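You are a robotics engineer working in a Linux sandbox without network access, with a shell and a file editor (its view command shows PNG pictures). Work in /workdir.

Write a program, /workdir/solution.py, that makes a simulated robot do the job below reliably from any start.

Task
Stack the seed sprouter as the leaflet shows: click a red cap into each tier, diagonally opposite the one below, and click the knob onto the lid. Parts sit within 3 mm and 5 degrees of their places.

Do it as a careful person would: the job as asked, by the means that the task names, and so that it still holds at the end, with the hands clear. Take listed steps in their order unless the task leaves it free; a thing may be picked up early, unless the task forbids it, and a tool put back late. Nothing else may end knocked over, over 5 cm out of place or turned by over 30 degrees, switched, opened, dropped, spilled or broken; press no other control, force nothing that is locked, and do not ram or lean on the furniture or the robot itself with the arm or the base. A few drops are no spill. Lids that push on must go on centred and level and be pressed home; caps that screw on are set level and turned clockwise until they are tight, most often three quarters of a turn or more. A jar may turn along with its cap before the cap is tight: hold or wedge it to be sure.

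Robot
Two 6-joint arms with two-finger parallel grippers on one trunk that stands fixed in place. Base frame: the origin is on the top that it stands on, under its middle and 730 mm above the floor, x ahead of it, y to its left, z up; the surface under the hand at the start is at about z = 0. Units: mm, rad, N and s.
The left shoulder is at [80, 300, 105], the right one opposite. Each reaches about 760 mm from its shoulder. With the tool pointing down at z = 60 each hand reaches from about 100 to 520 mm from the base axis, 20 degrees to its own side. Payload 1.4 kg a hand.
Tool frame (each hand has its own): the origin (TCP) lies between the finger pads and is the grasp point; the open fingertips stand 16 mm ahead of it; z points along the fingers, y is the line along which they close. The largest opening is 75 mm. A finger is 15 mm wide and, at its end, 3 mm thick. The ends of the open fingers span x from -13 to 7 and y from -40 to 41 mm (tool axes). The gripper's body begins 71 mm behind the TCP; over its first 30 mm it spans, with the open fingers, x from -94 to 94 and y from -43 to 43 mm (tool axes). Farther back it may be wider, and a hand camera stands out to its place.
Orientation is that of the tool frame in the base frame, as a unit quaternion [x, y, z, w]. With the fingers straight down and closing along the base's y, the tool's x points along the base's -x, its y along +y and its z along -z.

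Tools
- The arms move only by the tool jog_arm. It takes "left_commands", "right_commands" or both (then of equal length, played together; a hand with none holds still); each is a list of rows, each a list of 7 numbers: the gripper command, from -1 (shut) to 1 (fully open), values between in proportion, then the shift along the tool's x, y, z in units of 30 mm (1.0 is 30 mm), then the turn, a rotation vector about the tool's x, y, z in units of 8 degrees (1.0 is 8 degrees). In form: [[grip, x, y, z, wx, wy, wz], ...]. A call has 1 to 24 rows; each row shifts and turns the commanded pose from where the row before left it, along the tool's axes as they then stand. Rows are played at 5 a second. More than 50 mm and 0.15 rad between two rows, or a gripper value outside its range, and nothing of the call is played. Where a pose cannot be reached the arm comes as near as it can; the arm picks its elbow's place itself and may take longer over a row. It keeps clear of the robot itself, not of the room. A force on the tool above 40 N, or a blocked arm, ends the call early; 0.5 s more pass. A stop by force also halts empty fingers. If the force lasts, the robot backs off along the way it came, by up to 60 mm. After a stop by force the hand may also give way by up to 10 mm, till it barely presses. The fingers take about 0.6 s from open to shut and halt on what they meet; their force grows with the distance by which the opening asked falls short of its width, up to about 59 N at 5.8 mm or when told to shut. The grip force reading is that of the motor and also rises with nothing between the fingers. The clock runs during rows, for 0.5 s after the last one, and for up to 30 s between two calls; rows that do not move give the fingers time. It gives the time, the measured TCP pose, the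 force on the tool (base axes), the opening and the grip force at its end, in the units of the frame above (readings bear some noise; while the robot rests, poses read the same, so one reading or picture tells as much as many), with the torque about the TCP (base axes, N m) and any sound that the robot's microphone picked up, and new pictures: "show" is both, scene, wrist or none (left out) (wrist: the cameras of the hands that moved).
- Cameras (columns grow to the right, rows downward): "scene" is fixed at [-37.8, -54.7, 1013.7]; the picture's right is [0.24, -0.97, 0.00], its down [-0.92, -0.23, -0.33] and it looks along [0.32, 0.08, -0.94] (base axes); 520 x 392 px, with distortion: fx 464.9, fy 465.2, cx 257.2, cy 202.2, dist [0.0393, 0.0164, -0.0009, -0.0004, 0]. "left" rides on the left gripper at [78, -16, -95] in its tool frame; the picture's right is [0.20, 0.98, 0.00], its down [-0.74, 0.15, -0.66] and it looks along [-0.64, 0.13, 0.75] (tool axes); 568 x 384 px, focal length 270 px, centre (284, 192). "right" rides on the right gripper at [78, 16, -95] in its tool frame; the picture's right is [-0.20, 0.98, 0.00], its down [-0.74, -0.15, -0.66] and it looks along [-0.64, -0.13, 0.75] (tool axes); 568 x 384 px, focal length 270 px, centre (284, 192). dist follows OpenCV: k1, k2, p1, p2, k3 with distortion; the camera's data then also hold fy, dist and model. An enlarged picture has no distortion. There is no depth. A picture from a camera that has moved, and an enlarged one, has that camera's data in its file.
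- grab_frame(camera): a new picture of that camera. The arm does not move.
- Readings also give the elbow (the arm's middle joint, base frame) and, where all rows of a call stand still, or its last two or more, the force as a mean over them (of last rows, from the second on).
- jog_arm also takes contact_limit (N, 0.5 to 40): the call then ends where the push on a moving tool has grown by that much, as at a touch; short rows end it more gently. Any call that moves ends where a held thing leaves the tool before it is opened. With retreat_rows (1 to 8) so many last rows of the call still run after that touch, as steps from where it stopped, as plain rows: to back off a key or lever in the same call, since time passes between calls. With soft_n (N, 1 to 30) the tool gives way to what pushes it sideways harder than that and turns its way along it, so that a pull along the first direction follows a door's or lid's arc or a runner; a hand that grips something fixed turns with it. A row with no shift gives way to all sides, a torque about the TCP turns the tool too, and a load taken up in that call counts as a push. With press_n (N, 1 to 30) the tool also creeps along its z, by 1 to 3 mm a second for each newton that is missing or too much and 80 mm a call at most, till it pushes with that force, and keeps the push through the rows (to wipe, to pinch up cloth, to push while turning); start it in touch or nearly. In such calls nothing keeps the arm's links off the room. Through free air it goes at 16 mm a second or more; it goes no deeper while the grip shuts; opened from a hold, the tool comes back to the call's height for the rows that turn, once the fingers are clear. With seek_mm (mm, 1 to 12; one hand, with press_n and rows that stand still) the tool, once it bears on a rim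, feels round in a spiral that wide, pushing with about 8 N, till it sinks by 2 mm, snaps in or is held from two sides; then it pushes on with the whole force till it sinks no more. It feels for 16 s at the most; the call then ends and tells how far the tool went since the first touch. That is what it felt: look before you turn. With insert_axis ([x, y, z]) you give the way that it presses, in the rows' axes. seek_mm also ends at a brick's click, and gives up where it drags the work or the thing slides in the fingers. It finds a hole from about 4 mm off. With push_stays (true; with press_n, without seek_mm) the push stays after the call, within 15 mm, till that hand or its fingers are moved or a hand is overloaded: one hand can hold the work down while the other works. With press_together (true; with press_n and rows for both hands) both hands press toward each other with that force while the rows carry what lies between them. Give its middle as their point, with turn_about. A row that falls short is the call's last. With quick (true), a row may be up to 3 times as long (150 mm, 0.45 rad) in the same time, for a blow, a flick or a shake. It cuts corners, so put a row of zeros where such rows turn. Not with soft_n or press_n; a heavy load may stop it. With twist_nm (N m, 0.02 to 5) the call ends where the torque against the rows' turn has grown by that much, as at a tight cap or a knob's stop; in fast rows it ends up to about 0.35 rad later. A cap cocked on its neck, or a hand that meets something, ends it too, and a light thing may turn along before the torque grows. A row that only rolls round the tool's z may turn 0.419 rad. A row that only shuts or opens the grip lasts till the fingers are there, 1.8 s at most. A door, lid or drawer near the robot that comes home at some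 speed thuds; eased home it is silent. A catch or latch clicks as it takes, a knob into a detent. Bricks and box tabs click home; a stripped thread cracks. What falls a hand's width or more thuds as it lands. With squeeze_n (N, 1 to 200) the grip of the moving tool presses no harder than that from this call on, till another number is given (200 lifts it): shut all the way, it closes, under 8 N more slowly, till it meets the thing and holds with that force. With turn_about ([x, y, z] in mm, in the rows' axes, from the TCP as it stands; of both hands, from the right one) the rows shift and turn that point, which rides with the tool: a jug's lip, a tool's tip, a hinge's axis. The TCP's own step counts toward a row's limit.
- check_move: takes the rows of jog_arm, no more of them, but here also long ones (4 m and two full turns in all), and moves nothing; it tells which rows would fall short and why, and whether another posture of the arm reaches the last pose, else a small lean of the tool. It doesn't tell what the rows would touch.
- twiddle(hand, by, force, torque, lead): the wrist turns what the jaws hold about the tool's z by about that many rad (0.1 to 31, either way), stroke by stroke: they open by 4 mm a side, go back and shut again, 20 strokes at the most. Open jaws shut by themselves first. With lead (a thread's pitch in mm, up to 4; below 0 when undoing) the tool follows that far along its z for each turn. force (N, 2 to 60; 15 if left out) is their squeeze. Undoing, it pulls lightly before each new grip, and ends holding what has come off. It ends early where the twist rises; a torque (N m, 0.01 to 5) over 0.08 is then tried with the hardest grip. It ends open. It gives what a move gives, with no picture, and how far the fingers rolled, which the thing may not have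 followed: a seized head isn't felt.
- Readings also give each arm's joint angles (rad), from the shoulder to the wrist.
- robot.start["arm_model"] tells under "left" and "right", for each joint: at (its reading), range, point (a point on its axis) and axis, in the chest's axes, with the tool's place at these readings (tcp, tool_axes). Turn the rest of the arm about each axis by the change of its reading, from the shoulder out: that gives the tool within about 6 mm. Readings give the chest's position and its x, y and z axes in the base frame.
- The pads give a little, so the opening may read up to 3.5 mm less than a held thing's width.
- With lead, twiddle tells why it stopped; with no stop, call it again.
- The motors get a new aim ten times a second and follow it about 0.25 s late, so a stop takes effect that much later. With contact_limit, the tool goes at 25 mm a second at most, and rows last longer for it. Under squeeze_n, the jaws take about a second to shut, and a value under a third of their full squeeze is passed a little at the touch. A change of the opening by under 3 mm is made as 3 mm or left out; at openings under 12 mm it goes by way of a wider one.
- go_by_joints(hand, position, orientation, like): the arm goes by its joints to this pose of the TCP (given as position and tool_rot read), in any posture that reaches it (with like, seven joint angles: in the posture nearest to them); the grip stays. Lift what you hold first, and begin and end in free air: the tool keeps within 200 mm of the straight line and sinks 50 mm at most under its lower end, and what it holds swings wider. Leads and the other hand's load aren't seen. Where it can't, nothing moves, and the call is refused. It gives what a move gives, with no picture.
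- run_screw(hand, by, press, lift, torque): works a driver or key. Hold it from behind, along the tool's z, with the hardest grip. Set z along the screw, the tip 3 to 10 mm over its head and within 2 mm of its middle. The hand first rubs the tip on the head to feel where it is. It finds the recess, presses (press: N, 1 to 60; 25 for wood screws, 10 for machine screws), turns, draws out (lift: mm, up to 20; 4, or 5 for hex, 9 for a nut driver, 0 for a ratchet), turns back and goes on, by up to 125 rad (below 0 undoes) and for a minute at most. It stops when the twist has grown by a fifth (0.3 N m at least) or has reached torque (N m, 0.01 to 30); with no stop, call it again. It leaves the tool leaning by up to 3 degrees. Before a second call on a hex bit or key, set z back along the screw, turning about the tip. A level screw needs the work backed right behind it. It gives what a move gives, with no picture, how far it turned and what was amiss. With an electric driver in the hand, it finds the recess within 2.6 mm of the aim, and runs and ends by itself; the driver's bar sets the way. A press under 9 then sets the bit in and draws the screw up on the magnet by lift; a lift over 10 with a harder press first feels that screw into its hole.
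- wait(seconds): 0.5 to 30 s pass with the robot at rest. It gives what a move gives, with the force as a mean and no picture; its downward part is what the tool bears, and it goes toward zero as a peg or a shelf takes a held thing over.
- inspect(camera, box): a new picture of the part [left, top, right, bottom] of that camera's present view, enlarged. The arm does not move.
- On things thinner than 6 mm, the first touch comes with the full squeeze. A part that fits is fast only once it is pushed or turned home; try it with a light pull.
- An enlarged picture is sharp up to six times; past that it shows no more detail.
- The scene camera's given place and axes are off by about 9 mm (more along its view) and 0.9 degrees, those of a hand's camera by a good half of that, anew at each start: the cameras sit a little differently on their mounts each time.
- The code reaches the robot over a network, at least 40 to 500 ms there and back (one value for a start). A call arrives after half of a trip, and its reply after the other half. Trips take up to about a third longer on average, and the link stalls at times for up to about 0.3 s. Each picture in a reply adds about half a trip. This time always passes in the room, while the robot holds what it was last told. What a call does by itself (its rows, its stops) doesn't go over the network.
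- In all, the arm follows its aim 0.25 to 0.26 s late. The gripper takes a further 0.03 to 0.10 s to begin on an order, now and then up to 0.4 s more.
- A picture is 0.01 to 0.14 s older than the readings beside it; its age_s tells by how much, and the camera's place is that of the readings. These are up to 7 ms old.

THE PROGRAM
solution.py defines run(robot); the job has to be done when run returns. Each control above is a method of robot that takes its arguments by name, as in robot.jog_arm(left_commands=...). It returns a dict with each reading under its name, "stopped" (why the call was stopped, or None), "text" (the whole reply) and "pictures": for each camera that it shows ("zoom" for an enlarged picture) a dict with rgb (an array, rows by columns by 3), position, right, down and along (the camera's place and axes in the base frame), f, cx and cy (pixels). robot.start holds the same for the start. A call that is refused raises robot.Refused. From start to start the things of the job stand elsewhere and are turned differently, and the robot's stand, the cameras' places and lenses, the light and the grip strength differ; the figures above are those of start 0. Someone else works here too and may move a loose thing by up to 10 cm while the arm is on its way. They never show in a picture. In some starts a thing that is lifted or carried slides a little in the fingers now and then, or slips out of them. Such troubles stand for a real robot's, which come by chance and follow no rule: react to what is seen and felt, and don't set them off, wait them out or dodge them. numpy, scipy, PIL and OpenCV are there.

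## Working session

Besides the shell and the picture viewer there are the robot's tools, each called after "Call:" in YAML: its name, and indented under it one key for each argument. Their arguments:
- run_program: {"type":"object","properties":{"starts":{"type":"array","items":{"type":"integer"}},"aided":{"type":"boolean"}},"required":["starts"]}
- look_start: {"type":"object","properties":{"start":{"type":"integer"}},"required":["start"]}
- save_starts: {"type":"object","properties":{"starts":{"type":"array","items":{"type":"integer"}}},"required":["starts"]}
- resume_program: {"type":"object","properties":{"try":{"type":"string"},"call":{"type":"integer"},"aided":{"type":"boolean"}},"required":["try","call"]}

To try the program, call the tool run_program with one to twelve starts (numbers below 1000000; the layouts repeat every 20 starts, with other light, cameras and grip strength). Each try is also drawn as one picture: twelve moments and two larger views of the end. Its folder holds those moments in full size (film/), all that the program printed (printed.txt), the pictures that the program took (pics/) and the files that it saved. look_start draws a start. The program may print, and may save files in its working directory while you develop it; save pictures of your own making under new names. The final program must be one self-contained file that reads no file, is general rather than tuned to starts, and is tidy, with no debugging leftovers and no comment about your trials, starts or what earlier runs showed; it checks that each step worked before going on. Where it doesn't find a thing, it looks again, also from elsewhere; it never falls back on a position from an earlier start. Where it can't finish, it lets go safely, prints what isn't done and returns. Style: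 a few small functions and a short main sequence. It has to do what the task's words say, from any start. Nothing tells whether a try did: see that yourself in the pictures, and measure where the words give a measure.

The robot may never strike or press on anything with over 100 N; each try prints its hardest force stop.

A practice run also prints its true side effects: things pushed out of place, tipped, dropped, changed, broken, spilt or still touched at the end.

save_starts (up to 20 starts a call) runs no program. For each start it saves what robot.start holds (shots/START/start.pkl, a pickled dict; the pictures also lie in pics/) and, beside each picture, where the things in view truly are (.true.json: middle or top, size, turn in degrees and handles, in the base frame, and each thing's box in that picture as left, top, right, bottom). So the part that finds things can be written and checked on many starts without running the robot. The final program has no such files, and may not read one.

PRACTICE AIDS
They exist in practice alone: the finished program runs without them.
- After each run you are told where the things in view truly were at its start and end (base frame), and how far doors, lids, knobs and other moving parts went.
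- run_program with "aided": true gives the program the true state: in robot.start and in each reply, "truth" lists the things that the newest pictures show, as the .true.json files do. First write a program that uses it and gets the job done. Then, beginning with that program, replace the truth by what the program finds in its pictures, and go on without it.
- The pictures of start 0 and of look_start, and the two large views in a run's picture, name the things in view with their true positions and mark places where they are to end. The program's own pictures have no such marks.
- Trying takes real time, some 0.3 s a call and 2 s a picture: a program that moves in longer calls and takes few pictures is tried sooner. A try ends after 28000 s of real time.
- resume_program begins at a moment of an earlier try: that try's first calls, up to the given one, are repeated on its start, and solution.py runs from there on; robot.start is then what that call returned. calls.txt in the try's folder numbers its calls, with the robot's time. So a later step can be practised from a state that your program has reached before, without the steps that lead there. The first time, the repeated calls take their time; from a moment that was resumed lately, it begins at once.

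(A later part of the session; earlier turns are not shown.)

```bash
cd /workdir; cat src/d_vision.py
```

```text
# ---------------------------------------------------------------- measuring parts in a picture

FRAME, FOCAL, TABLE_GREEN = np.array([568, 384]), 270.3, np.array([0.84, 1, 0.84])
RIB_Z, RIB_PITCH, RIB_END, GAP_END, GAP_ROWS, NOZZLE_TOP = 5, 8, 48, 16, (24, 32), 20
HOLES = np.array([[r * np.cos(a), r * np.sin(a), LID_TOP] for r in (30.2, 42.2) for a in np.arange(12) * pi / 6])


def ring(radius, z):
    angle = np.linspace(0, 2 * pi, 48, endpoint=False) + pi / 48
    return np.c_[radius * np.cos(angle), radius * np.sin(angle), np.full(48, z)]


def square(half, z):
    points = ring(CORNER, z)
    points[:, :2] += np.sign(points[:, :2]) * (half - CORNER)
    return points


SOLIDS = {      # convex pieces that make up a part's outline
    'base': [np.r_[square(HALF, 0), square(HALF, 50)]],
    'tier': [np.r_[square(HALF, 0), square(HALF, 44)]],
    'lid': [np.r_[square(HALF, FOOT), square(HALF, LID_TOP)]],
    'cap': [np.r_[ring(9, 0), ring(9, 20.5), ring(7.5, 22)]],
    'knob': [np.r_[ring(11, 0), ring(11, 15)], np.r_[ring(11, 14), ring(15, 17), ring(15, 24.5), ring(9.5, 28)]]}


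def blur(image, sigma):
    return cv2.GaussianBlur(image, (0, 0), sigma)


class View:
    """A picture of a hand camera. Poses that are fitted to it are in the camera's frame."""

    def __init__(self, arm, picture):
        self.arm, self.read, self.width, self.held = arm, arm.read.copy(), arm.width, arm.held
        self.raw, self.f, self.centre = picture['rgb'], picture['f'], np.array([picture['cx'], picture['cy']])

    @property
    def camera(self):
        return forward(self.arm.side, self.read + self.arm.offset) @ self.arm.mount

    @property
    def rgb(self):
        return self.raw.astype(np.float32) * self.arm.balance

    def pixels(self, points):
        return self.centre + self.f * points[..., :2] / np.maximum(points[..., 2:], 1)

    def ground(self, pixels, z):
        """Where these pixels' rays meet the level z."""
        camera, flat = self.camera, (np.asarray(pixels) - self.centre) / self.f
        rays = np.concatenate([flat, np.ones_like(flat[..., :1])], -1) @ camera[:3, :3].T
        return camera[:3, 3] + rays * (z - camera[2, 3]) / np.minimum(rays[..., 2:], -0.05)

    def sample(self, image, pixels):
        at = (pixels - 0.5).astype(np.float32)
        return cv2.remap(image, at[..., 0], at[..., 1], cv2.INTER_LINEAR, borderValue=[np.nan] * 3)

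    def rectify(self, image, plane, half, step):
        x, y = np.meshgrid(*[np.arange(-half, half + step / 2, step)] * 2)
        return self.sample(image, self.pixels(apply(plane, np.stack([x, y, 0 * x], -1))))

    def cover(self, pieces):
        """Mask of convex pieces, given in the camera's frame."""
        mask = np.zeros(self.raw.shape[:2], np.uint8)
        for points in pieces:
            hull = cv2.convexHull(np.clip(self.pixels(points) - 0.5, -4000, 4000).astype(np.float32))
            cv2.fillConvexPoly(mask, np.rint(hull * 8).astype(np.int32), 1, shift=3)
        return mask > 0

    def hand(self):
        """Mask of the gripper."""
        levels = [(16.5, -6, 1.5), (4, -15, 3.5), (-8, -29, 6.5), (-31, -58, 17), (-44, -94, 25), (-71, -94, 25)]
        pieces = [np.array([[x, side * (self.width / 2 + y), z] for z, far, thick in pair
                            for x in (far, 8) for y in (-0.7, thick + 1)])
                  for side in (-1, 1) for pair in zip(levels, levels[1:])]
        pieces.append(np.stack(grid([-94, 9], [-52, 52], [-56, -80]), -1))
        return self.cover([apply(inv(self.arm.mount), piece) for piece in pieces])

    def masked(self, image):
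        return np.where(self.hand(), np.float32(np.nan), image.astype(np.float32))

    def brightness(self):
        return self.masked(self.rgb @ np.float32([0.1, 0.3, 0.6]))

    def colour(self, name):
        """Mask of the pixels that have this thing's colour."""
        rgb = blur(self.rgb, 0.7)
        hue, fullness, value = cv2.split(cv2.cvtColor(rgb, cv2.COLOR_RGB2HSV))
        if name == 'cap':
            return (rgb @ np.float32([0.68, -2, 1]) > 6) | ((np.abs(hue - 177) > 169) & (fullness > 0.22) & (value > 60))
        if name in ('base', 'lid'):
            return (hue > 32) & (hue < 62) & (fullness > 0.27) & (value > 60)
        if name == 'table':
            return (hue > 70) & (hue < 160) & (fullness > 0.1) & (value > 35)
        if name == 'board':
            return (hue > 13) & (hue < 32) & (fullness > 0.2) & (value > 35)
        return (fullness < 0.2) & (rgb @ np.float32([0.5, -0.91, 0.5]) > 0) & (value > (135 if name == 'paper' else 75))


def solve(view, pose, points, pixels, normals, scale, prior=None):
    """Fit a pose so that model points fall on lines seen in the picture; gives the misses in mm too."""
    for _ in range(3):
        seen = apply(pose, points)
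        miss = ((view.pixels(seen) - pixels) * normals).sum(1) * seen[:, 2] / view.f
        push = np.c_[normals, -(normals * seen[:, :2]).sum(1) / seen[:, 2]] @ pose[:3, :3]
        slope = np.c_[push, np.cross(points, push)]
        weighted = slope.T / (1 + (miss / scale) ** 2) ** 2
        matrix, vector = weighted @ slope + np.diag([1e-4] * 3 + [0.1] * 3), weighted @ miss
        if prior is not None:
            matrix += np.diag(prior[1])
            vector -= prior[1] * untwist(inv(pose) @ prior[0])
        pose = pose @ twist(-np.linalg.solve(matrix, vector))
    return pose, miss


def peaks(response, offsets):
    """Place and height of each row's peak."""
    response = np.nan_to_num(response, nan=-1e3)
    at = np.clip(response.argmax(1), 1, len(offsets) - 2)
    a, b, c = (response[np.arange(len(at)), at + i] for i in (-1, 0, 1))
    fine = np.clip(0.5 * (a - c) / np.minimum(a - 2 * b + c, -1e-9), -1, 1)
    return offsets[at] + fine * (offsets[1] - offsets[0]), np.where((b >= a) & (b >= c) & (a + c > -900), b, 0)


def rib_profiles(view, image, pose, points, across, reach, sideways):
    offsets = np.arange(-reach - 3, reach + 3.01, 0.2)
    line = points[:, None] + offsets[:, None] * across
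    along = np.array([across[1], across[0], 0])
    mean = np.mean([view.sample(image, view.pixels(apply(pose, line + s * along))) for s in sideways], 0)
    return ndimage.gaussian_filter1d(mean, 2.5, axis=1), offsets[15:-15]


def ridges(view, image, pose, points, reach):
    """Offsets and strengths of the ribs near these points of a tier."""
    light, offsets = rib_profiles(view, image, pose, points, np.array([0, 1, 0]), reach, (-2, -1, 0, 1, 2))
    before, after = light[:, 5:-25], light[:, 25:-5]
    return peaks(light[:, 15:-15] - 0.5 * (before + after) - 0.3 * np.abs(before - after), offsets)


def rib_marks(view, image, pose, reach):
    """Points of the ribs and of their ends, the pixels where they show, and the directions across."""
    rows = np.arange(-RIB_END, RIB_END + 1, RIB_PITCH)
    x, y = grid(np.arange(-44, 45, 8), rows)
    points = np.c_[x, y, 0 * x + RIB_Z][~((x > GAP_END) & np.isin(y, GAP_ROWS))]
    sets = [(points, np.array([0, 1, 0]), *ridges(view, image, pose, points, reach))]
    for way, ends in ((-1, 0 * rows - RIB_END), (1, np.where(np.isin(rows, GAP_ROWS), GAP_END, RIB_END))):
        points, across = np.c_[ends, rows, 0 * rows + RIB_Z], np.array([way, 0, 0])
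        (on, offsets), (off, _) = (rib_profiles(view, image, pose, points, across, reach, s)
                                   for s in ((-0.4, 0, 0.4), (-2.5, 2.5)))
        sets.append((points, across, *peaks(-6 * np.gradient(on - off, axis=1)[:, 15:-15], offsets)))
    marks = []
    for points, across, offset, strength in sets:
        found = (points + offset[:, None] * across)[strength > 5]
        pixels = view.pixels(apply(pose, found))
        along = view.pixels(apply(pose, found + 0.1 * across[[1, 0, 2]])) - pixels
        marks.append((points[strength > 5], pixels, along[:, ::-1] * [-1, 1] / norm(along, axis=1, keepdims=True)))
    return [np.concatenate(m) for m in zip(*marks)]


def bores(view, image, pose, half):
    """How clearly a nozzle's dark bore shows in its light ring, on a grid of 0.5 mm round a pose."""
    flat = blur(view.rectify(image, pose @ move(z=NOZZLE_TOP), half, 0.5), 1)
    rim = np.min([np.roll(flat, shift, (0, 1)) for shift in np.rint(ring(7.4, 0)[::6, :2]).astype(int)], 0)
    return blur(np.nan_to_num(rim - flat).clip(0, None), 1)


def nozzle_marks(view, image, pose, reach):
    """The nozzle's bore, if it shows near its place; it counts as several marks."""
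    centre = pose @ move(*NOZZLE)
    seen = bores(view, image, centre, reach + 4)[8:-8, 8:-8]
    spot = np.array(ndimage.center_of_mass(np.maximum(seen - seen.max() / 2, 1e-9)))[::-1] / 2 - reach
    count = 6 * (seen.max() > 8)
    return (np.tile([*NOZZLE, NOZZLE_TOP], (2 * count, 1)),
            np.tile(view.pixels(apply(centre, [*spot, NOZZLE_TOP])), (2 * count, 1)), np.tile(np.eye(2), (count, 1)))


def rib_grid_shift(view, image, pose):
    """The ribs repeat: the shift and the half turn that explain their pattern and the nozzle or its cap best."""
    x, y = grid(np.arange(-73, 74, 2), np.arange(-80, 81, RIB_PITCH))
    points = np.c_[x, y, 0 * x + RIB_Z]
    strength = ridges(view, image, pose, points, 0.8)[1]
    visible = ~np.isnan(view.sample(image, view.pixels(apply(pose, points))[None])[0])
    evidence = visible * np.clip(strength / max(np.percentile(strength[visible], 80), 5) - 0.4, -0.3, 0.3)
    along, across, half = grid(np.arange(-20, 21, 2), np.arange(-24, 25, RIB_PITCH), (0, pi))
    changes = move(along, across) @ turn('z', half)
    u, v, _ = np.moveaxis(np.rint(apply(inv(changes), points)), -1, 0)
    ribs = (np.abs(v) <= RIB_END) & (u > -RIB_END) & (u < np.where(np.isin(v, GAP_ROWS), GAP_END, RIB_END))
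    red = np.nan_to_num(view.rectify(np.float32(view.colour('cap') & (not view.held)), pose @ move(z=26), 60, 0.5))
    landmark = np.maximum(ndimage.maximum_filter(bores(view, image, pose, 60), 7).clip(0, 24), 48 * blur(red, 10) - 24)
    columns, rows = np.rint(2 * (changes @ move(*NOZZLE))[:, :2, 3] + 120).astype(int).T
    return changes[(ribs @ evidence + landmark[rows, columns] - half - 0.05 * np.hypot(along, across)).argmax()]


def fit_tier(view, pose, image):
    """A tier's pose from its ribs and its nozzle, and the share of them that fit."""
    for stage, (reach, scale) in enumerate(((3, 1.5), (2.5, 1), (2, 0.5), (3, 1), (2, 0.5), (1.2, 0.3), (1, 0.2))):
        marks = rib_marks(view, image, pose, reach)
        if len(marks[0]) < 30:
            return pose, 0
        if stage > 2:
            marks = [np.r_[m, n] for m, n in zip(marks, nozzle_marks(view, image, pose, 3))]
        pose, miss = solve(view, pose, *marks, scale)
        if stage == 2:
            pose = pose @ rib_grid_shift(view, image, pose)
    ends = (marks[0][:, 0] % RIB_PITCH == 0) | (marks[0][:, 2] > RIB_Z)
    return pose, (np.abs(miss) < 0.3).sum() / 180 * ((np.abs(miss[ends]) < 0.6).sum() > 6)


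def align_ribs(view, image, pose, span=30):
    """Slide, lift and turn a rough pose until the rib pattern lines up."""
    x, y = np.meshgrid(*[np.arange(-56, 57)] * 2)
    pattern = (np.exp(-((y + 4) % RIB_PITCH - 4) ** 2 / 2.4) * (np.abs(x) < RIB_END) * (np.abs(y) < 52)).astype(np.float32)
    best = (-1, pose)
    for lift, angle in zip(*grid(np.linspace(-0.7, 0.7, 5) * span, radians((-4, 0, 4)))):
        plane = pose @ move(z=RIB_Z + lift) @ turn('z', angle)
        flat = view.rectify(image, plane, 56 + span, 1)
        flat = np.nan_to_num(flat - blur(np.nan_to_num(flat, nan=120), 3)).clip(-12, 12)
        _, score, _, at = cv2.minMaxLoc(cv2.matchTemplate(flat, pattern - blur(pattern, 3), cv2.TM_CCORR))
        if score > best[0]:
            best = (score, plane @ move(at[0] - span, at[1] - span, -RIB_Z))
    return best[1]


def outline(view, pose, kind):
    """Model points along a part's silhouette, their pixels and the outward directions."""
    pieces = [(points, view.pixels(apply(pose, points)).astype(np.float32)) for points in SOLIDS[kind]]
    hulls = [cv2.convexHull(pixels, returnPoints=False).ravel() for _, pixels in pieces]
    found = []
    for i, ((points, pixels), hull) in enumerate(zip(pieces, hulls)):
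        hull = np.r_[hull, hull[0]]
        edges = np.diff(pixels[hull], axis=0)
        length = np.r_[0, np.cumsum(norm(edges, axis=1) + 1e-6)]
        at = (np.arange(120) + 0.5) / 120 * length[-1]
        spaced = np.stack([np.interp(at, length, c) for c in points[hull].T], -1)
        edge = edges[np.searchsorted(length, at) - 1]
        seen = view.pixels(apply(pose, spaced))
        others = [p[h] for j, ((_, p), h) in enumerate(zip(pieces, hulls)) if j != i]
        keep = [all(cv2.pointPolygonTest(o, tuple(p), True) < -1 for o in others) for p in seen]
        found.append((spaced[keep], seen[keep], (edge[:, ::-1] * [1, -1] / norm(edge, axis=1, keepdims=True))[keep]))
    return [np.concatenate(f) for f in zip(*found)]


def edge_marks(view, mask, rgb, pose, kind, reach, settled):
    """Where the part's colour ends near its silhouette, sharpened on the picture's own edge.

    Once the pose has settled, a plain edge counts where the colour tells nothing."""
    points, pixels, normals = outline(view, pose, kind)
    blurred = max(2.5, 1.3 * view.f / max(pose[2, 3], 50))
    offsets = np.arange(-reach - blurred - 5, reach + blurred + 5, 0.5)
    line = pixels[:, None] + offsets[:, None] * normals[:, None]
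    drop = -ndimage.gaussian_filter1d(view.sample(mask, line), 3, axis=1, order=1, truncate=2.5) * 7.5
    offset, strength = peaks(drop * (1 - 0.3 * np.abs(offsets) / offsets[-1]), offsets)
    coloured, visible = strength > 0.45, np.isfinite(drop.sum(1))
    change = norm(ndimage.gaussian_filter1d(view.sample(rgb, line), 1.5, axis=1, order=1), axis=-1)
    beyond = np.abs(offsets - coloured[:, None] * (offset[:, None] + 0.3 * blurred)) / blurred
    offset, sharp = peaks(change * np.clip(2.5 - 2 * beyond, 0, 1), offsets)
    good = np.where(coloured, sharp > 0, settled & visible & (sharp > 2))
    return points[good], (pixels + offset[:, None] * normals)[good], normals[good], max(visible.sum(), 0.3 * len(points))


def hole_marks(view, pose, reach=4):
    """The lid's holes that show near their places, as two marks each."""
    x, y = grid(*[np.linspace(-reach, reach, 21)] * 2)
    pixels = view.pixels(apply(pose, HOLES[:, None] + np.c_[x, y, 0 * x]))
    red = view.sample(view.masked(blur(view.rgb[..., 0], 0.6)), pixels)
    dark = np.nan_to_num(1 - red / (np.median(red, 1, keepdims=True) + 1))
    weight = np.maximum(dark - dark.max(1, keepdims=True) / 2, 0)
    good = (dark.max(1) > 0.05) & (weight[:, np.hypot(x, y) > reach].max(1) == 0)
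    centres = (weight[good, :, None] * pixels[good]).sum(1) / weight[good].sum(1, keepdims=True)
    return np.repeat(HOLES[good], 2, 0), np.repeat(centres, 2, 0), np.tile(np.eye(2), (good.sum(), 1))


def fit_outline(view, pose, kind, reach):
    """An opaque part's pose from its silhouette, and the share of that which fits; a lid's holes count too."""
    mask, rgb = view.masked(view.colour(kind)), view.rgb
    per_mm, prior = view.f / max(pose[2, 3], 50), (pose, np.repeat([0.01, 100], 3))
    for stage, span in enumerate((reach, reach, reach / 2, reach / 2, 1.5, 1, 0.6)):
        *marks, count = edge_marks(view, mask, rgb, pose, kind, max(2, span * per_mm), stage > 3)
        edges = len(marks[0])
        if kind == 'lid' and span <= 4:
            marks = [np.r_[m, h] for m, h in zip(marks, hole_marks(view, pose))]
        if len(marks[0]) < 20:
            return pose, 0
        pose, miss = solve(view, pose, *marks, max(span / 2, 0.5 / per_mm), prior)
    fits = np.abs(miss) < max(0.35, 0.8 / per_mm)
    share = min(fits[:edges].sum() / count, 1)
    return pose, (share + min(fits[edges:].sum() / 32, 1)) / 2 if kind == 'lid' else share


def fit(view, part, pose, reach=4):
    """Refine a part's pose (in the camera's frame) that is right to within reach."""
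    if part.kind != 'tier':
        return fit_outline(view, pose, part.kind, reach)
    image = view.brightness()
    return fit_tier(view, align_ribs(view, image, pose, reach + 2) if reach > 4 else pose, image)


def axial(pose):
    """The same pose of a round part, turned about its axis so that y is level."""
    return move(*pose[:3, 3]) @ turn('z', np.arctan2(pose[1, 2], pose[0, 2])) @ turn('y', lean(pose))


def open_end(view, pose):
    """Whether the end face that a cap shows agrees with the pose (1) or not (-1); 0 if none shows well."""
    facing = pose[:3, 2] @ pose[:3, 3] / norm(pose[:3, 3])
    face = np.array([ring(r, HEIGHT['cap'] * (facing < 0)) for r in (1.5, 3, 4.2, 6.3)])
    red = view.sample(view.masked(blur(view.rgb[..., 0], 1)), view.pixels(apply(pose, face)))
    if abs(facing) < 0.42 or np.isnan(red).mean() > 0.3:
        return 0
    low, high = np.nanpercentile(red, (8, 85))
    return np.sign(facing * (0.77 - low / high))


AXES = (lambda yaw, tilt: turn('z', yaw) @ turn('y', tilt))(*grid(radians(np.arange(0, 360, 8)), radians(np.arange(0, 181, 7.5))))


def match_axes(view, kind, place, mask):
    """For each direction of a round part's axis: how badly its silhouette fits a patch, and its pose."""
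    ways, camera = ring(1, 0)[::2, :2], view.camera
    poses = move(*place) @ AXES @ move(z=-HEIGHT[kind] / 2)
    middle = view.pixels(apply(inv(camera), place))
    seen = ((np.argwhere(mask)[:, ::-1] + 0.5 - middle) @ ways.T).max(0)
    model = ((view.pixels(apply(inv(camera) @ poses, np.concatenate(SOLIDS[kind])[::2])) - middle) @ ways.T).max(1)
    terms = np.concatenate([np.broadcast_to(ways, model.shape + (2,)), model[..., None]], -1)
    factors = np.linalg.pinv(terms) @ seen
    misses = (terms @ factors[..., None])[..., 0] - seen
    rays = np.c_[(middle + factors[:, :2] - view.centre) / view.f, np.ones(len(AXES))]
    poses[:, :3, 3] += apply(camera, rays * apply(inv(camera), place)[2] / factors[:, 2:]) - place
    return misses.std(1) / seen.mean(), poses
```

```bash
cd /workdir; cat src/e_survey.py src/f_look.py
```

```text
# ---------------------------------------------------------------- finding things

def blobs(view, name, smallest, largest, z):
    """Patches of a colour whose size in mm fits: their places at level z, and their masks."""
    mask = cv2.morphologyEx((view.colour(name) & ~view.hand()).astype(np.uint8), cv2.MORPH_OPEN, np.ones((3, 3)))
    count, labels, stats, centres = cv2.connectedComponentsWithStats(mask)
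    places = view.ground(centres + 0.5, z)
    depth = apply(inv(view.camera), places)[:, 2]
    slant = (view.camera[2, 3] - z) / np.maximum(depth, 1)
    size = np.sqrt(stats[:, cv2.CC_STAT_AREA] * np.minimum(1 / slant, 1)) * depth / view.f
    extent = stats[:, 2:4].min(1) * depth / view.f
    return [(places[i], labels == i) for i in range(1, count)
            if smallest < size[i] < largest and extent[i] < 1.6 * largest and on_table(places[i])]


def on_table(place):
    return 50 < place[0] < 640 and abs(place[1]) < 740


def standing(view, pose, level):
    """Whether a fitted pose is one of a big part that stands at about this level."""
    pose = view.camera @ pose
    return on_table(pose[:3, 3]) and abs(pose[2, 3] - level) < 40 and lean(pose) < radians(20)


def find_tiers(view, level=BOARD):
    """Poses of the tiers in a picture, from the stripes that their ribs make."""
    image, half, step = view.brightness(), 360, 1.5
    plane = move(*view.ground(np.array([FRAME[0] / 2, FRAME[1] / 3]), level + RIB_Z))
    flat = view.rectify(image, inv(view.camera) @ plane, half, step)
    down, right = np.gradient(np.nan_to_num(blur(flat, 0.8) - blur(flat, 2)))
    slope = (right + 1j * down) ** 2 / (right ** 2 + down ** 2 + 2)
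    stripes = blur(slope.real, 16) + 1j * blur(slope.imag, 16)
    strength, found = np.abs(stripes), []
    for row, column in np.argwhere((strength > 0.2) & (strength == ndimage.maximum_filter(strength, 61))):
        guess = plane @ move(column * step - half, row * step - half, -RIB_Z) @ turn('z', (np.angle(stripes[row, column]) + pi) / 2)
        if on_table(guess[:3, 3]):
            pose, share = fit_tier(view, align_ribs(view, image, inv(view.camera) @ guess), image)
            if share > 0.55 and standing(view, pose, level):
                found.append(('tier', pose, share))
    return found


def find_yellow(view, level=BOARD):
    """Poses of the base and the lid in a picture."""
    found = []
    for place, mask in blobs(view, 'base', 85, 185, level + 15):
        (x, y), _, angle = cv2.minAreaRect(view.ground(np.c_[columns, rows] + 0.5, level + 18)[:, :2].astype(np.float32))
        guess = inv(view.camera) @ move(x, y) @ turn('z', radians(angle))
        for kind, start in (('lid', guess @ move(z=level)), ('base', guess)):
            pose, share = fit_outline(view, start, kind, 14)
            if share > 0.65:
                found += [(kind, pose, share)] * bool(standing(view, pose, level))
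                break
    return found


def fingertips(view):
    """Rays to the tips of the open fingers, which are dull and dark."""
    rgb = blur(view.rgb, 1)
    value, chroma = rgb.max(-1), np.ptp(rgb, axis=-1)
    level = np.median(value[view.hand()]) + 35
    labels = cv2.connectedComponents(cv2.morphologyEx(
        ((value < level) & (chroma < 25)).astype(np.uint8), cv2.MORPH_OPEN, np.ones((3, 3))))[1]
    rays = []
    for half in np.split(np.arange(FRAME[0]), 2):
        low = np.bincount(labels[-40:, half].ravel(), minlength=2)[1:].argmax() + 1
        rows, columns = np.nonzero(labels[:, half] == low) if (labels[:, half] == low).any() else ([0], [0])
        top = np.less(rows, np.min(rows) + 5)
        rays.append((np.array([half[columns][top].mean() + 0.5, np.min(rows)]) - view.centre) / view.f)
    return np.array(rays)


# ---------------------------------------------------------------- calibration

TIP_WIDTH = 60
TIPS = np.array([[6.5, -TIP_WIDTH / 2 - 1, 15.5], [6.5, TIP_WIDTH / 2 + 1, 15.5]])


def calibrate(arms, sights, flat):
    """Fit joint offsets, camera mounts and the parts' poses to (view, pose, part) sightings.

    Parts in flat are known to rest level on the table or a board."""
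    parts = list(dict.fromkeys(part for _, _, part in sights))
    starts = np.array([part.pose for part in parts])
    which = [parts.index(part) for _, _, part in sights]
    owner = np.array([arms.index(view.arm) for view, _, _ in sights])
    reads = np.array([view.read for view, _, _ in sights])
    seen = np.array([like(pose, inv(view.camera) @ part.pose, part.kind) for view, pose, part in sights])
    doubt = np.array([(0.3 + (pose[2, 3] / 300) ** 2 * FOCAL / view.f) for view, pose, _ in sights])[:, None]
    level = np.array([[part in flat] for part in parts])
    floors = np.where((starts[:, 2, 3] > BOARD / 2) & [part.kind != 'base' for part in parts], BOARD, 0)
    spread = np.r_[radians([1.5] * 5 + [3]), [6] * 3, radians([0.5] * 3), 1.5, 1.5]

    def misses(x):
        steps = x[28:].reshape(-1, 6) * np.repeat([1, 0.01], 3)
        poses = starts @ np.array([twist(step) for step in steps])
        found, cameras = [x[:28]], np.zeros_like(seen)
        for i, arm in enumerate(arms):
            errors = x[14 * i:14 * i + 14] * spread
            arm.offset, arm.mount = errors[:6], arm.told_mount @ twist(errors[6:12])
            cameras[owner == i] = move(*errors[12:]) @ forward(arm.side, reads[owner == i] + arm.offset) @ arm.mount
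            tips = apply(inv(arm.mount), TIPS)
            found.append((tips[:, :2] - arm.tips * tips[:, 2:]).ravel() / 0.15)
        for part, pose in zip(parts, poses):
            part.pose = pose
        error = inv(poses[which]) @ cameras @ seen
        found.append((np.c_[error[:, :3, 3], 130 * error[:, [2, 0, 1], [1, 2, 0]]] / doubt).ravel())
        found.append((np.c_[poses[:, 2, 3] - floors, 130 * poses[:, :2, 2]] * level / 0.2).ravel())
        return np.concatenate(found)

    x = np.concatenate([np.r_[arm.offset, untwist(inv(arm.told_mount) @ arm.mount), 0, 0] / spread for arm in arms])
    x = np.r_[x, np.zeros(6 * len(parts))]
    for scale in (100, 10, 4, 2, 2, 2):
        miss = misses(x)
        slope = np.array([misses(x + step) - miss for step in 1e-4 * np.eye(len(x))]) / 1e-4
        weighted = slope / np.where(np.arange(len(miss)) < 28, 1, 1 + (miss / scale) ** 2)
        x -= np.linalg.solve(weighted @ slope.T, weighted @ miss)
    misses(x)


# ---------------------------------------------------------------- mapping

CELL = 3
MAP = np.stack(np.meshgrid(np.arange(-120, 720, CELL), np.arange(-780, 600, CELL), [0.], indexing='ij'), -1)[:, :, 0]


def map_colours(world, views):
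    """The pictures' votes on which spots are table, board and paper."""
    votes = np.zeros((3,) + MAP.shape[:2], np.float32)
    for view in views:
        camera = view.camera
        hidden = view.hand() | view.cover([apply(inv(camera) @ part.pose, piece * [1.05, 1.05, 1])
                                           for part in world.parts for piece in SOLIDS[part.kind]])
        weight = (200 / norm(MAP - camera[:3, 3], axis=-1)) ** 4
        for i, (name, z) in enumerate((('table', 0), ('board', BOARD), ('paper', 0))):
            mask = (view.colour(name) & ~hidden).astype(np.float32)
            votes[i] += weight * np.nan_to_num(view.sample(mask, view.pixels(apply(inv(camera), MAP + [0, 0, z]))))
    return votes / (votes.sum(0) + 1e-3)


def find_boards(table, wood):
    """Poses of the two boards: rectangles of wood with green table all round."""
    found, centre = [], np.array(table.shape[::-1]) / 2
    inner, outer = (tuple(((2 * np.array(BOARD_HALVES[::-1]) + rim) // CELL | 1).tolist()) for rim in (0, 40))
    for angle in np.arange(-45, 135, 1.5):
        turned = cv2.getRotationMatrix2D(centre, angle, 1) + [[0, 0, 300 - centre[0]], [0, 0, 300 - centre[1]]]
        brown, green = (cv2.warpAffine(image, turned, (600, 600)) for image in (wood, table))
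        score = (cv2.boxFilter(brown - 2 * green, -1, inner, normalize=False)
                 + cv2.boxFilter(green - brown, -1, outer, normalize=False) * 3
                 - cv2.boxFilter(green - brown, -1, inner, normalize=False) * 3)
        score = cv2.warpAffine(score, turned, table.shape[::-1], flags=cv2.WARP_INVERSE_MAP | cv2.INTER_LINEAR)
        found.append((score, angle))
    scores, boards = np.array([score for score, _ in found]), []
    for _ in range(2):
        i, row, column = np.unravel_index(scores.argmax(), scores.shape)
        boards.append(move(*MAP[row, column]) @ turn('z', -radians(found[i][1])))
        scores[:, norm(MAP - MAP[row, column], axis=-1) < 240] = -1
    return boards


def find_leaflet(paper):
    """Foot line and ends of the leaflet: the wide white patch that hides the far table."""
    x, y, _ = np.moveaxis(MAP, -1, 0)
    white = cv2.morphologyEx(((paper > 0.75) & (x > 300)).astype(np.uint8), cv2.MORPH_OPEN, np.ones((5, 5)))
    _, labels, stats, _ = cv2.connectedComponentsWithStats(white)
    if len(stats) < 2 or stats[1:, cv2.CC_STAT_WIDTH].max() * CELL < 300:
        return None
    sheet = labels == 1 + stats[1:, cv2.CC_STAT_WIDTH].argmax()
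    foot = x[sheet].min()
    front = y[sheet & (x < foot + 25)]
    unseen = max(LEAFLET_WIDTH - np.ptp(front), 0) + 3
    return foot - 3, front.min() - unseen, front.max() + unseen


def map_table(world, views):
    table, wood, paper = map_colours(world, views)
    world.boards, world.leaflet, world.table = find_boards(table, wood), find_leaflet(paper) or world.leaflet, 0


def on_colour(view, mask):
    """Whether a patch has table, board or lid most of the way round it."""
    near, far = (cv2.dilate(mask.astype(np.uint8), np.ones((n, n))) for n in (5, 11))
    return (view.colour('table') | view.colour('board') | view.colour('lid'))[far > near].mean() > 0.55


def spot_small(view, kind):
    """Places of what looks like a cap or the knob in a picture."""
    if kind == 'cap':
        return [place for place, _ in blobs(view, 'cap', 11, 34, BOARD + 7)]
    return [place for place, mask in blobs(view, 'paper', 17, 40, BOARD + 7) if on_colour(view, mask)]


def find_small(world, views, kind):
    """Places of caps or of the knob on which the pictures agree, the surest first."""
    seen = [(place, view) for view in views for place in spot_small(view, kind) if world.distance(place, world.parts) > 0]
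    found = []
    while seen:
        places = np.array([place for place, _ in seen])
        weights = np.array([(300 / norm(place - view.camera[:3, 3])) ** 4 for place, view in seen])
        near = norm(places[:, None] - places, axis=-1) < 17
        group = near[(near @ weights).argmax()]
        found.append((group.sum(), np.average(places[group], 0, weights[group])))
        seen = [s for s, taken in zip(seen, group) if not taken]
    return sorted(found, key=lambda f: -f[0])


def gather(world, views):
    """Sightings of the big parts in these pictures; the parts join the world."""
    found = [(kind, view, pose, share / norm(pose[:3, 3]) ** 2) for view in views
             for kind, pose, share in find_tiers(view) + find_yellow(view)]
    sights = []
    for kind, view, pose, _ in sorted(found, key=lambda f: -f[3]):
        placed = view.camera @ pose
        near = [p for p in world.parts if p.kind not in ROUND and norm(p.pose[:2, 3] - placed[:2, 3]) < 95]
        if not near and len(world.loose(kind)) < NEEDED[kind]:
            near = [Part(kind, placed)]
            world.parts += near
        if near and near[0].kind == kind and norm(pose[:3, 3]) < 520:
            sights.append((view, pose, near[0]))
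    return sights


# ---------------------------------------------------------------- looking

def photograph(arm, points=None, margin=12):
    """A picture of the whole view, or enlarged to show these points."""
    low, size = np.zeros(2), FRAME
    if points is not None:
        seen = apply(inv(arm.tool @ arm.mount), points)
        pixels = FRAME / 2 + FOCAL * seen[:, :2] / seen[:, 2:]
        size = FRAME * np.clip(((np.ptp(pixels, axis=0) + 2 * margin * FOCAL / seen[:, 2].mean()) / FRAME).max(), 0.2, 1)
        low = np.clip((pixels.min(0) + pixels.max(0) - size) / 2, 0, FRAME - size)
    return View(arm, arm.robot.inspect(camera=arm.name, box=np.r_[low, low + size].astype(int).tolist())['pictures']['zoom'])


def corners(part):
    return apply(part.pose, np.concatenate(SOLIDS[part.kind]))


def viewpoints(arm, part, distances):
    """Joints from which the camera has a free and steep view of a part, and the directions toward it."""
    yaw, tilt, sway, distance = grid(radians(np.arange(0, 360, 15)), radians(np.arange(-30, 41, 10)), radians([-15, 0, 15]), distances)
    tools = pointing_down(yaw, tilt) @ turn('x', sway)
    ray = arm.mount[:3, :3] @ [0, -0.35 if part.kind in ROUND else -0.25, 1]
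    rays = tools[:, :3, :3] @ (ray / norm(ray))
    tools[:, :3, 3] = part.middle - rays * distance[:, None] - tools[:, :3, :3] @ arm.mount[:3, 3]
    seen = apply(inv(tools @ arm.mount), corners(part)[::4])
    framed = (np.abs(seen[..., :2] / seen[..., 2:]) < FRAME / 2 / FOCAL).all((1, 2))
    good = arm.reachable(tools, 0.08) & (rays[:, 2] < -0.6) & framed
    joints, rays, distance = inverse(arm.side, tools[good]), rays[good], distance[good]
    sight = part.middle - rays[:, None] * (np.linspace(0.25, 1, 12) * distance[:, None])[..., None]
    good = (arm.room(joints) > MARGIN + 4) & (arm.world.distance(sight, (part, arm.held)).min(1) > 8)
    return joints[good], rays[good]


def arrives(arm, joints):
    """Go to a viewpoint; one that turns out to be out of reach is left out."""
    try:
        arm.travel(joints)
        return True
    except Trouble:
        return False


def overview(arm):
    """Pictures from high up, as the arm swings out and back over its half of the table."""
    arm.grip = -1.
    for swings, shape in (((-0.9, -0.45, -0.05, 0.35, 0.75, 1.15), (-0.25, 1.82, 1.38, 1.95, -1.8)),
                          ((0.45, -0.05, -0.55, -1.05), (0, 1.6, 1.38, 1.15, 1.8))):
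        for swing in swings:
            if arrives(arm, np.r_[swing, shape] - arm.world.jitter(6) * [0.4, 0, 0, 0, 0, shape[-1]]):
                yield photograph(arm)


def study(arm, parts):
    """Sightings of big parts from very different postures, and of the arm's own fingertips."""
    sights, used = [], []
    for part in parts:
        joints = viewpoints(arm, part, (200, 240, 290))[0]
        for _ in range(4 if len(joints) else 0):
            novelty = norm((joints[:, None] - np.array(used[-6:] or [arm.joints])) * [1, 1, 1, 1, 1.5, 0.5], axis=-1).min(1)
            used.append(joints[novelty.argmax()])
            if arrives(arm, used[-1]):
                view = photograph(arm, corners(part), 20)
                pose, share = fit(view, part, inv(view.camera) @ part.pose, 12)
                sights += [(view, pose, part)] * bool(share > 0.6)
    return sights


def know_own_hand(arm, views):
    """Set the white balance, roughly by the grey fingers and then by the table, and note where their tips show."""
    grey = np.median([np.median(view.raw[view.hand()], 0) for view in views], 0)
    arm.balance = np.float32(grey.mean() / grey) ** 0.7
    for _ in range(2):
        gain = TABLE_GREEN / np.median(np.concatenate([view.raw[view.colour('table')] for view in views]), 0)
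        arm.balance = np.float32(gain / gain.mean())
    arm.open(TIP_WIDTH)
    tips = []
    for swing in (0.1, 0.35, 0.6):
        arm.travel(np.array([swing, -0.1, 1.8, 1.38, 1.3, 0.9]))
        tips.append(fingertips(photograph(arm, apply(arm.tool, TIPS), 22)))
    arm.tips = np.median(tips, 0)


def survey(world):
    """Find everything and calibrate both arms on the big parts."""
    arms, views, world.parts = world.arms, [], []
    for arm in arms:
        own = list(overview(arm))
        know_own_hand(arm, own)
        views += own
    sights = gather(world, views)
    calibrate(arms, sights, world.loose('base'))
    flat = [p for p in world.parts if lean(p.pose) < radians(3)]
    calibrate(arms, sights, flat)
    map_table(world, views)
    for arm in arms:
        arm.grip = -1.
        sights += study(arm, sorted(flat, key=lambda p: norm(p.pose[:2, 3] - [60, 300 * arm.side]))[:3])
        calibrate(arms, sights, flat)
    map_table(world, views)
    for kind in ROUND:
        world.parts += [Part(kind, move(*place[:2], 5)) for _, place in find_small(world, views, kind)[:NEEDED[kind]]]
    for kind, count in NEEDED.items():
        world.parts += [Part(kind, NOWHERE) for _ in range(count - len(world.loose(kind)))]
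    return True
```

```bash
cd /workdir; cat src/g_plan.py src/h_find.py
```

```text
# ---------------------------------------------------------------- choosing grips

THICKNESS = {'tier': WALL, 'lid': 2 * PEG, 'cap': 18, 'knob': 30}
GRIP_Z = {'tier': 26, 'lid': LID_TOP + 6.5, 'cap': 13, 'knob': 20}
PAD, WIDE, NARROW, HOVER = 12, 24, 10, 35
Move = namedtuple('Move', 'score arm start grip width target rough', defaults=[-9] + [None] * 5 + [False])


def upright(pose):
    return lean(pose) < radians(12)


def spins(count):
    return turn('z', np.arange(count) * 2 * pi / count)


def slant(tools):
    return pi - lean(tools)


def grips(kind, pose):
    """Tool poses, in a part's frame, in which the fingers can hold it."""
    if kind == 'tier':
        wall, flip, tilt = grid(np.arange(4) * pi / 2, (0, pi), radians(np.arange(-40, 41, 5)))
        found = turn('z', wall) @ move(y=HALF - WALL / 2) @ pointing_down(flip, tilt)
    else:
        found = pointing_down(*grid(radians(np.arange(0, 360, 15 if kind == 'lid' else 180)), radians(np.arange(-180, 180, 4))))
    return move(z=GRIP_Z[kind]) @ found[slant(pose @ found) < radians(51)] @ move(z=-PAD)


def rough_grips(part):
    """Grips from any side, for a small part in a tight place; it turns as the fingers shut."""
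    yaw, tilt, sway = grid(radians(np.arange(0, 360, 10)), radians(np.arange(-30, 31, 10)), radians(np.arange(-24, 25, 8)))
    return inv(part.pose) @ move(*part.middle) @ pointing_down(yaw, tilt) @ turn('x', sway) @ move(z=2 - PAD)


def rate(arm, tools, width, ignore=()):
    """How well the arm can work at these tool poses and above them: up to 1, under 0 not at all."""
    joints = inverse(arm.side, np.stack([tools, move(z=HOVER) @ tools]))
    score = np.minimum((slack(joints - arm.offset).min(0) - 0.03) / 0.15, 1) - 2 * (slant(tools) > radians(51))
    good = score > 0
    things, floor = arm.clearance(joints[:, good], width, ignore)
    score[good] = np.min([score[good], things.min(0) / 7, floor[0] / 3 + 0.5], axis=0)
    return score


def in_sight(arm, part, tools):
    """Whether the camera sees a part from above these tool poses."""
    eyes = (move(z=HOVER) @ tools @ arm.mount)[:, None, :3, 3]
    return arm.world.distance(part.middle + (eyes - part.middle) * np.linspace(0.1, 0.9, 17)[:, None], [part]).min(1) > 5


def failures(world, tools):
    """How often a grip at about these tool poses has gone wrong."""
    return sum(np.abs((tools - other)[:, :3] / [0.35, 0.35, 0.35, 15]).max((1, 2)) < 1 for other in world.failed_grips)


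def best_move(arm, part, targets, merits, rough=False):
    """The best grip, and target, for taking a part to one of these poses."""
    kind, best = part.kind, Move()
    starts = part.pose @ spins(24 if kind in ROUND and abs(part.pose[2, 2]) > 0.95 and not rough else 1)
    choices = rough_grips(part) if rough else grips(kind, part.pose)
    thickness = 1.2 * HEIGHT[kind] if rough else THICKNESS[kind]
    for gap, handicap in ((WIDE, 0), (NARROW, 0.35)):
        first = rate(arm, starts[:, None] @ choices, thickness + gap, [part] * (kind != 'tier'))
        usable = np.argsort(-first.max(0))[:min((first.max(0) > 0).sum(), 40 if rough else 400)]
        if len(usable) and len(targets) and best.score < 0.7 - handicap:
            found, start = choices[usable], starts[first.argmax(0)[usable]]
            tools = targets[:, None] @ found
            scores = np.minimum(rate(arm, tools, thickness + NARROW, [part]), first.max(0)[usable])
            scores = np.where(scores > 0, scores + merits[:, None] - 1 - handicap - 0.4 * rough, -9)
            scores -= 0.2 * (slant(tools) + slant(start @ found)) + 0.6 * arm.world.jitter(scores.shape)
            scores -= 0.6 * (failures(arm.world, start @ found) + 1.0 * (kind in ROUND) * ~in_sight(arm, part, start @ found))
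            i, j = np.unravel_index(scores.argmax(), scores.shape)
            if scores[i, j] > best.score:
                best = Move(scores[i, j], arm, start[j], found[j], thickness + gap, targets[i], rough)
    return best


def reach(arm, places):
    return norm(places[..., :2] - [60, 300 * arm.side], axis=-1)


def spots(arms, part, count=12):
    """Flat and free places for a part that these arms reach, and how good they are."""
    world, size = arms[0].world, RADIUS[part.kind]
    places = np.stack(grid(np.arange(110, 470, 15), np.arange(-520, 480, 15), [0.]), -1)
    places[:, 2], edge = world.floor(places), world.board_distance(places)
    merit = np.min([np.maximum(-edge - 0.6 * size, edge - size - 3) / 25,
                    (world.distance(places + [0, 0, 11], [part]) - size - 3) / (15 if size > 20 else 50)]
                   + [np.minimum(reach(a, places) - 130, 600 - reach(a, places)) / 120 for a in arms], axis=0).clip(None, 1)
    merit -= norm(places - part.middle, axis=1) / 3000
    rank, chosen = merit.copy(), []
    while len(chosen) < count and rank.max() > 0:
        chosen.append(rank.argmax())
        rank[norm(places - places[chosen[-1]], axis=1) < 45] = 0
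    return places[chosen], merit[chosen]


def resting(arm, part, leans, next_arm, next_grips, next_scores, rough=False):
    """The best way to set a part down at one of these leans, so that next_arm can go on with one of next_grips."""
    places, merits = spots([arm, next_arm], part)
    if not len(places) or not len(next_grips):
        return Move()
    tilts = turn('y', radians([90 * round(leans[0] / 90), *leans]))
    tilts[:, 2, 3] = -apply(tilts, np.concatenate(SOLIDS[part.kind]))[..., 2].min(1)
    targets = move(*places.T)[:, None, None] @ spins(18)[:, None] @ tilts
    onward = rate(next_arm, targets[:, :, :1] @ next_grips, THICKNESS[part.kind] + WIDE, [part])
    onward = np.minimum(merits[:, None], np.minimum(onward, next_scores).max(-1))
    merits = onward[..., None] - radians(np.subtract(leans, leans[0]))
    return best_move(arm, part, targets[onward > 0, 1:].reshape(-1, 4, 4), merits[onward > 0].ravel(), rough)


def plan(arms, part, goals):
    """A part's next move, and whether it is the last: onto the stack, else to where it stands handier."""
    kind, near = part.kind, [arm for arm in arms if reach(arm, part.middle) < 680]
    merit = {arm: min(((480 if kind in ROUND else 620) - reach(arm, goals[0, :3, 3])) / 100, 1) for arm in arms}
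    merit = {arm: value - min(max(merit.values()) - 1, 0) for arm, value in merit.items()}

    def best(moves):
        return max([Move(), *moves], key=lambda m: m.score)

    def last_grips(arm):
        found = grips(kind, np.eye(4))
        scores = np.minimum(rate(arm, goals[:, None] @ found, THICKNESS[kind] + NARROW, [part]).max(0), merit[arm])
        return arm, found[scores > 0], scores[scores > 0]

    def handing(leans):
        return best(resting(arm, part, leans, *last_grips(builder)) for arm in near for builder in arms)

    ready = kind not in ROUND or upright(part.pose)
    if ready:
        first = best(best_move(arm, part, goals, np.full(len(goals), merit[arm])) for arm in near if merit[arm] > 0)
        second = first if first.score > 0.4 else handing((0,))
    else:
        first = handing((5, 12, 19))
        steep = move(z=GRIP_Z[kind]) @ pointing_down([0, pi], radians([60, -46])) @ move(z=-PAD)
        second = first if first.score > -0.2 else best(
            resting(arm, part, (90, 100, 108), arm, steep, 1, rough) for arm in near for rough in (False, True))
    if first.score > max(second.score - (0.4 if ready else 1), -3):
        return first, ready
    return second, False


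# ---------------------------------------------------------------- keeping track of the parts

def measure(arm, part, guesses, reach):
    """The pose of a part that shows from here near one of these poses, the likeliest first; or None."""
    view = photograph(arm, apply(guesses[0], np.concatenate(SOLIDS[part.kind])), reach + 12)
    least = 0.55 if part.kind != 'tier' else 0.2 if arm.held and arm.held.kind == 'cap' else 0.4
    best = None
    for guess in guesses:
        pose, share = fit(view, part, inv(view.camera) @ guess, reach)
        if share > least and (part.kind != 'cap' or part is arm.held or open_end(view, pose) >= 0):
            best, least = view.camera @ pose, share + 0.1
        if least > 0.85:
            break
    return best


def confirm(arm, part):
    """Measure a part from where the hand is."""
    small = part.kind in ROUND
    shifts = np.r_[[[0, 0, 0]], ring(9, 0)[::6]] if small else np.zeros((1, 3))
    pose = measure(arm, part, move(*shifts.T) @ part.pose, 4 if small else 8)
    if pose is None:
        part.known = False
        raise Trouble('the %s is not where it was' % part.kind)
    arm.world.update(part, pose)


def visit(arm, part, distances, count, liking=lambda: np.zeros(3)):
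    """Take the camera to up to count viewpoints of a part, each from another side."""
    earlier = []
    for _ in range(count):
        joints, rays = viewpoints(arm, part, distances)
        if not len(joints):
            return
        cost = np.abs(joints - arm.joints).sum(1) + sum(40 * np.maximum(rays @ ray - 0.8, 0) for ray in earlier)
        best = (cost - 15 * np.minimum(np.abs(rays @ liking()), 0.65) + 8 * arm.world.jitter(len(cost))).argmin()
        arm.grip = -1.
        earlier.append(rays[best])
        if arrives(arm, joints[best]):
            yield len(earlier)


def unclaimed(view, part, place):
    """Whether no other known part accounts for something that shows at this place."""
    eye = view.camera[:3, 3]
    ray = (place - eye) / norm(place - eye)
    others = [p for p in view.arm.world.parts if p is not part and p.kind == part.kind and (p.known or p.kind in ROUND)]
    if part.kind in ROUND:
        return all(norm(np.cross(p.middle - eye, ray)) > (12 if p.known else 5) for p in others)
    return all(norm((p.pose[:3, 3] - place) * [1, 1, 4]) > 80 for p in others)


def examine_round(arm, part, distances):
    """Find out how a cap or the knob lies, from two sides or more."""
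    kind, costs, axis, sure = part.kind, 0, np.zeros(3), part.kind == 'knob'
    for number in visit(arm, part, distances, 5, lambda: axis * (not sure)):
        view = photograph(arm, corners(part), 25)
        patches = [p for p in blobs(view, kind, RADIUS[kind], 3 * RADIUS[kind], part.middle[2]) if unclaimed(view, part, p[0])]
        cost, poses = match_axes(view, kind, *min(patches, key=lambda p: norm(p[0] - part.middle))) if patches else ([1], 0)
        if np.min(cost) > 0.06:
            if number > 1 and not axis.any():
                break
            continue
        pose, share = fit_outline(view, inv(view.camera) @ poses[(costs + cost).argmin()], kind, 2)
        end, placed = open_end(view, pose) if kind == 'cap' else 0, view.camera @ pose
        costs, sure = costs + cost + (end * AXES[:, :3, 2] @ placed[:3, 2] < 0), sure or end != 0
        part.pose = axial(placed @ move(z=HEIGHT[kind]) @ turn('y', pi) if end < 0 else placed)
        if sure and share > 0.75 and abs(axis @ placed[:3, 2]) > 0.95:
            return part.pose
        axis = placed[:3, 2]
    return None


def examine(world, part):
    """Measure a part from close by, with the nearer arm if it can."""
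    distances = (150, 180, 220) if part.kind in ROUND else (170, 220, 260, 310)
    for arm in sorted(world.arms, key=lambda arm: reach(arm, part.middle) + 400 * world.jitter()):
        if len(viewpoints(arm, part, distances)[0]):
            poses = [examine_round(arm, part, distances)] if part.kind in ROUND else (
                measure(arm, part, [part.pose], 12) for _ in visit(arm, part, distances, 2))
            pose = next((pose for pose in poses if pose is not None), None)
            if pose is not None:
                world.update(part, pose)
            break
    return part.known


def candidates(view, part):
    """Rough poses of what could be the part in a picture."""
    world = view.arm.world
    if part.kind in ROUND:
        places = [world.landing(view.camera[:3, 3], place) for place in spot_small(view, part.kind)]
        return [move(*place) @ move(z=-HEIGHT[part.kind] / 2) for place in places if unclaimed(view, part, place)]
    if part in world.stack:
        levels = [part.pose[2, 3]]
    else:
        levels = [BOARD] + [world.top.pose[2, 3] + HEIGHT[world.top.kind] for _ in world.stack[:1]]
    finder = find_tiers if part.kind == 'tier' else find_yellow
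    poses = [view.camera @ pose for level in levels for kind, pose, _ in finder(view, level) if kind == part.kind]
    return [pose for pose in poses if unclaimed(view, part, pose[:3, 3])]


def searching(world, part):
    """Wide pictures: first of where the part was, then of the whole table."""
    spot = Part('cap', move(*part.pose[:3, 3]))
    arms = sorted(world.arms, key=lambda arm: reach(arm, spot.middle))
    for _ in visit(arms[0], spot, (300, 350), 3):
        yield photograph(arms[0])
    for arm in arms:
        yield from overview(arm)


def locate(world, part):
    """Measure a part where it was last seen; if it is not there, search for it."""
    if examine(world, part):
        return
    last, tried = part.pose, []
    for view in searching(world, part):
        for pose in candidates(view, part):
            if sum(norm(pose[:3, 3] - place) < 15 for place in tried) < 2:
                tried.append(pose[:3, 3])
                world.update(part, pose)
                part.known = False
                if examine(world, part):
                    return
    world.update(part, last)
    part.known = False
    raise Trouble('a %s is not to be found' % part.kind)
```

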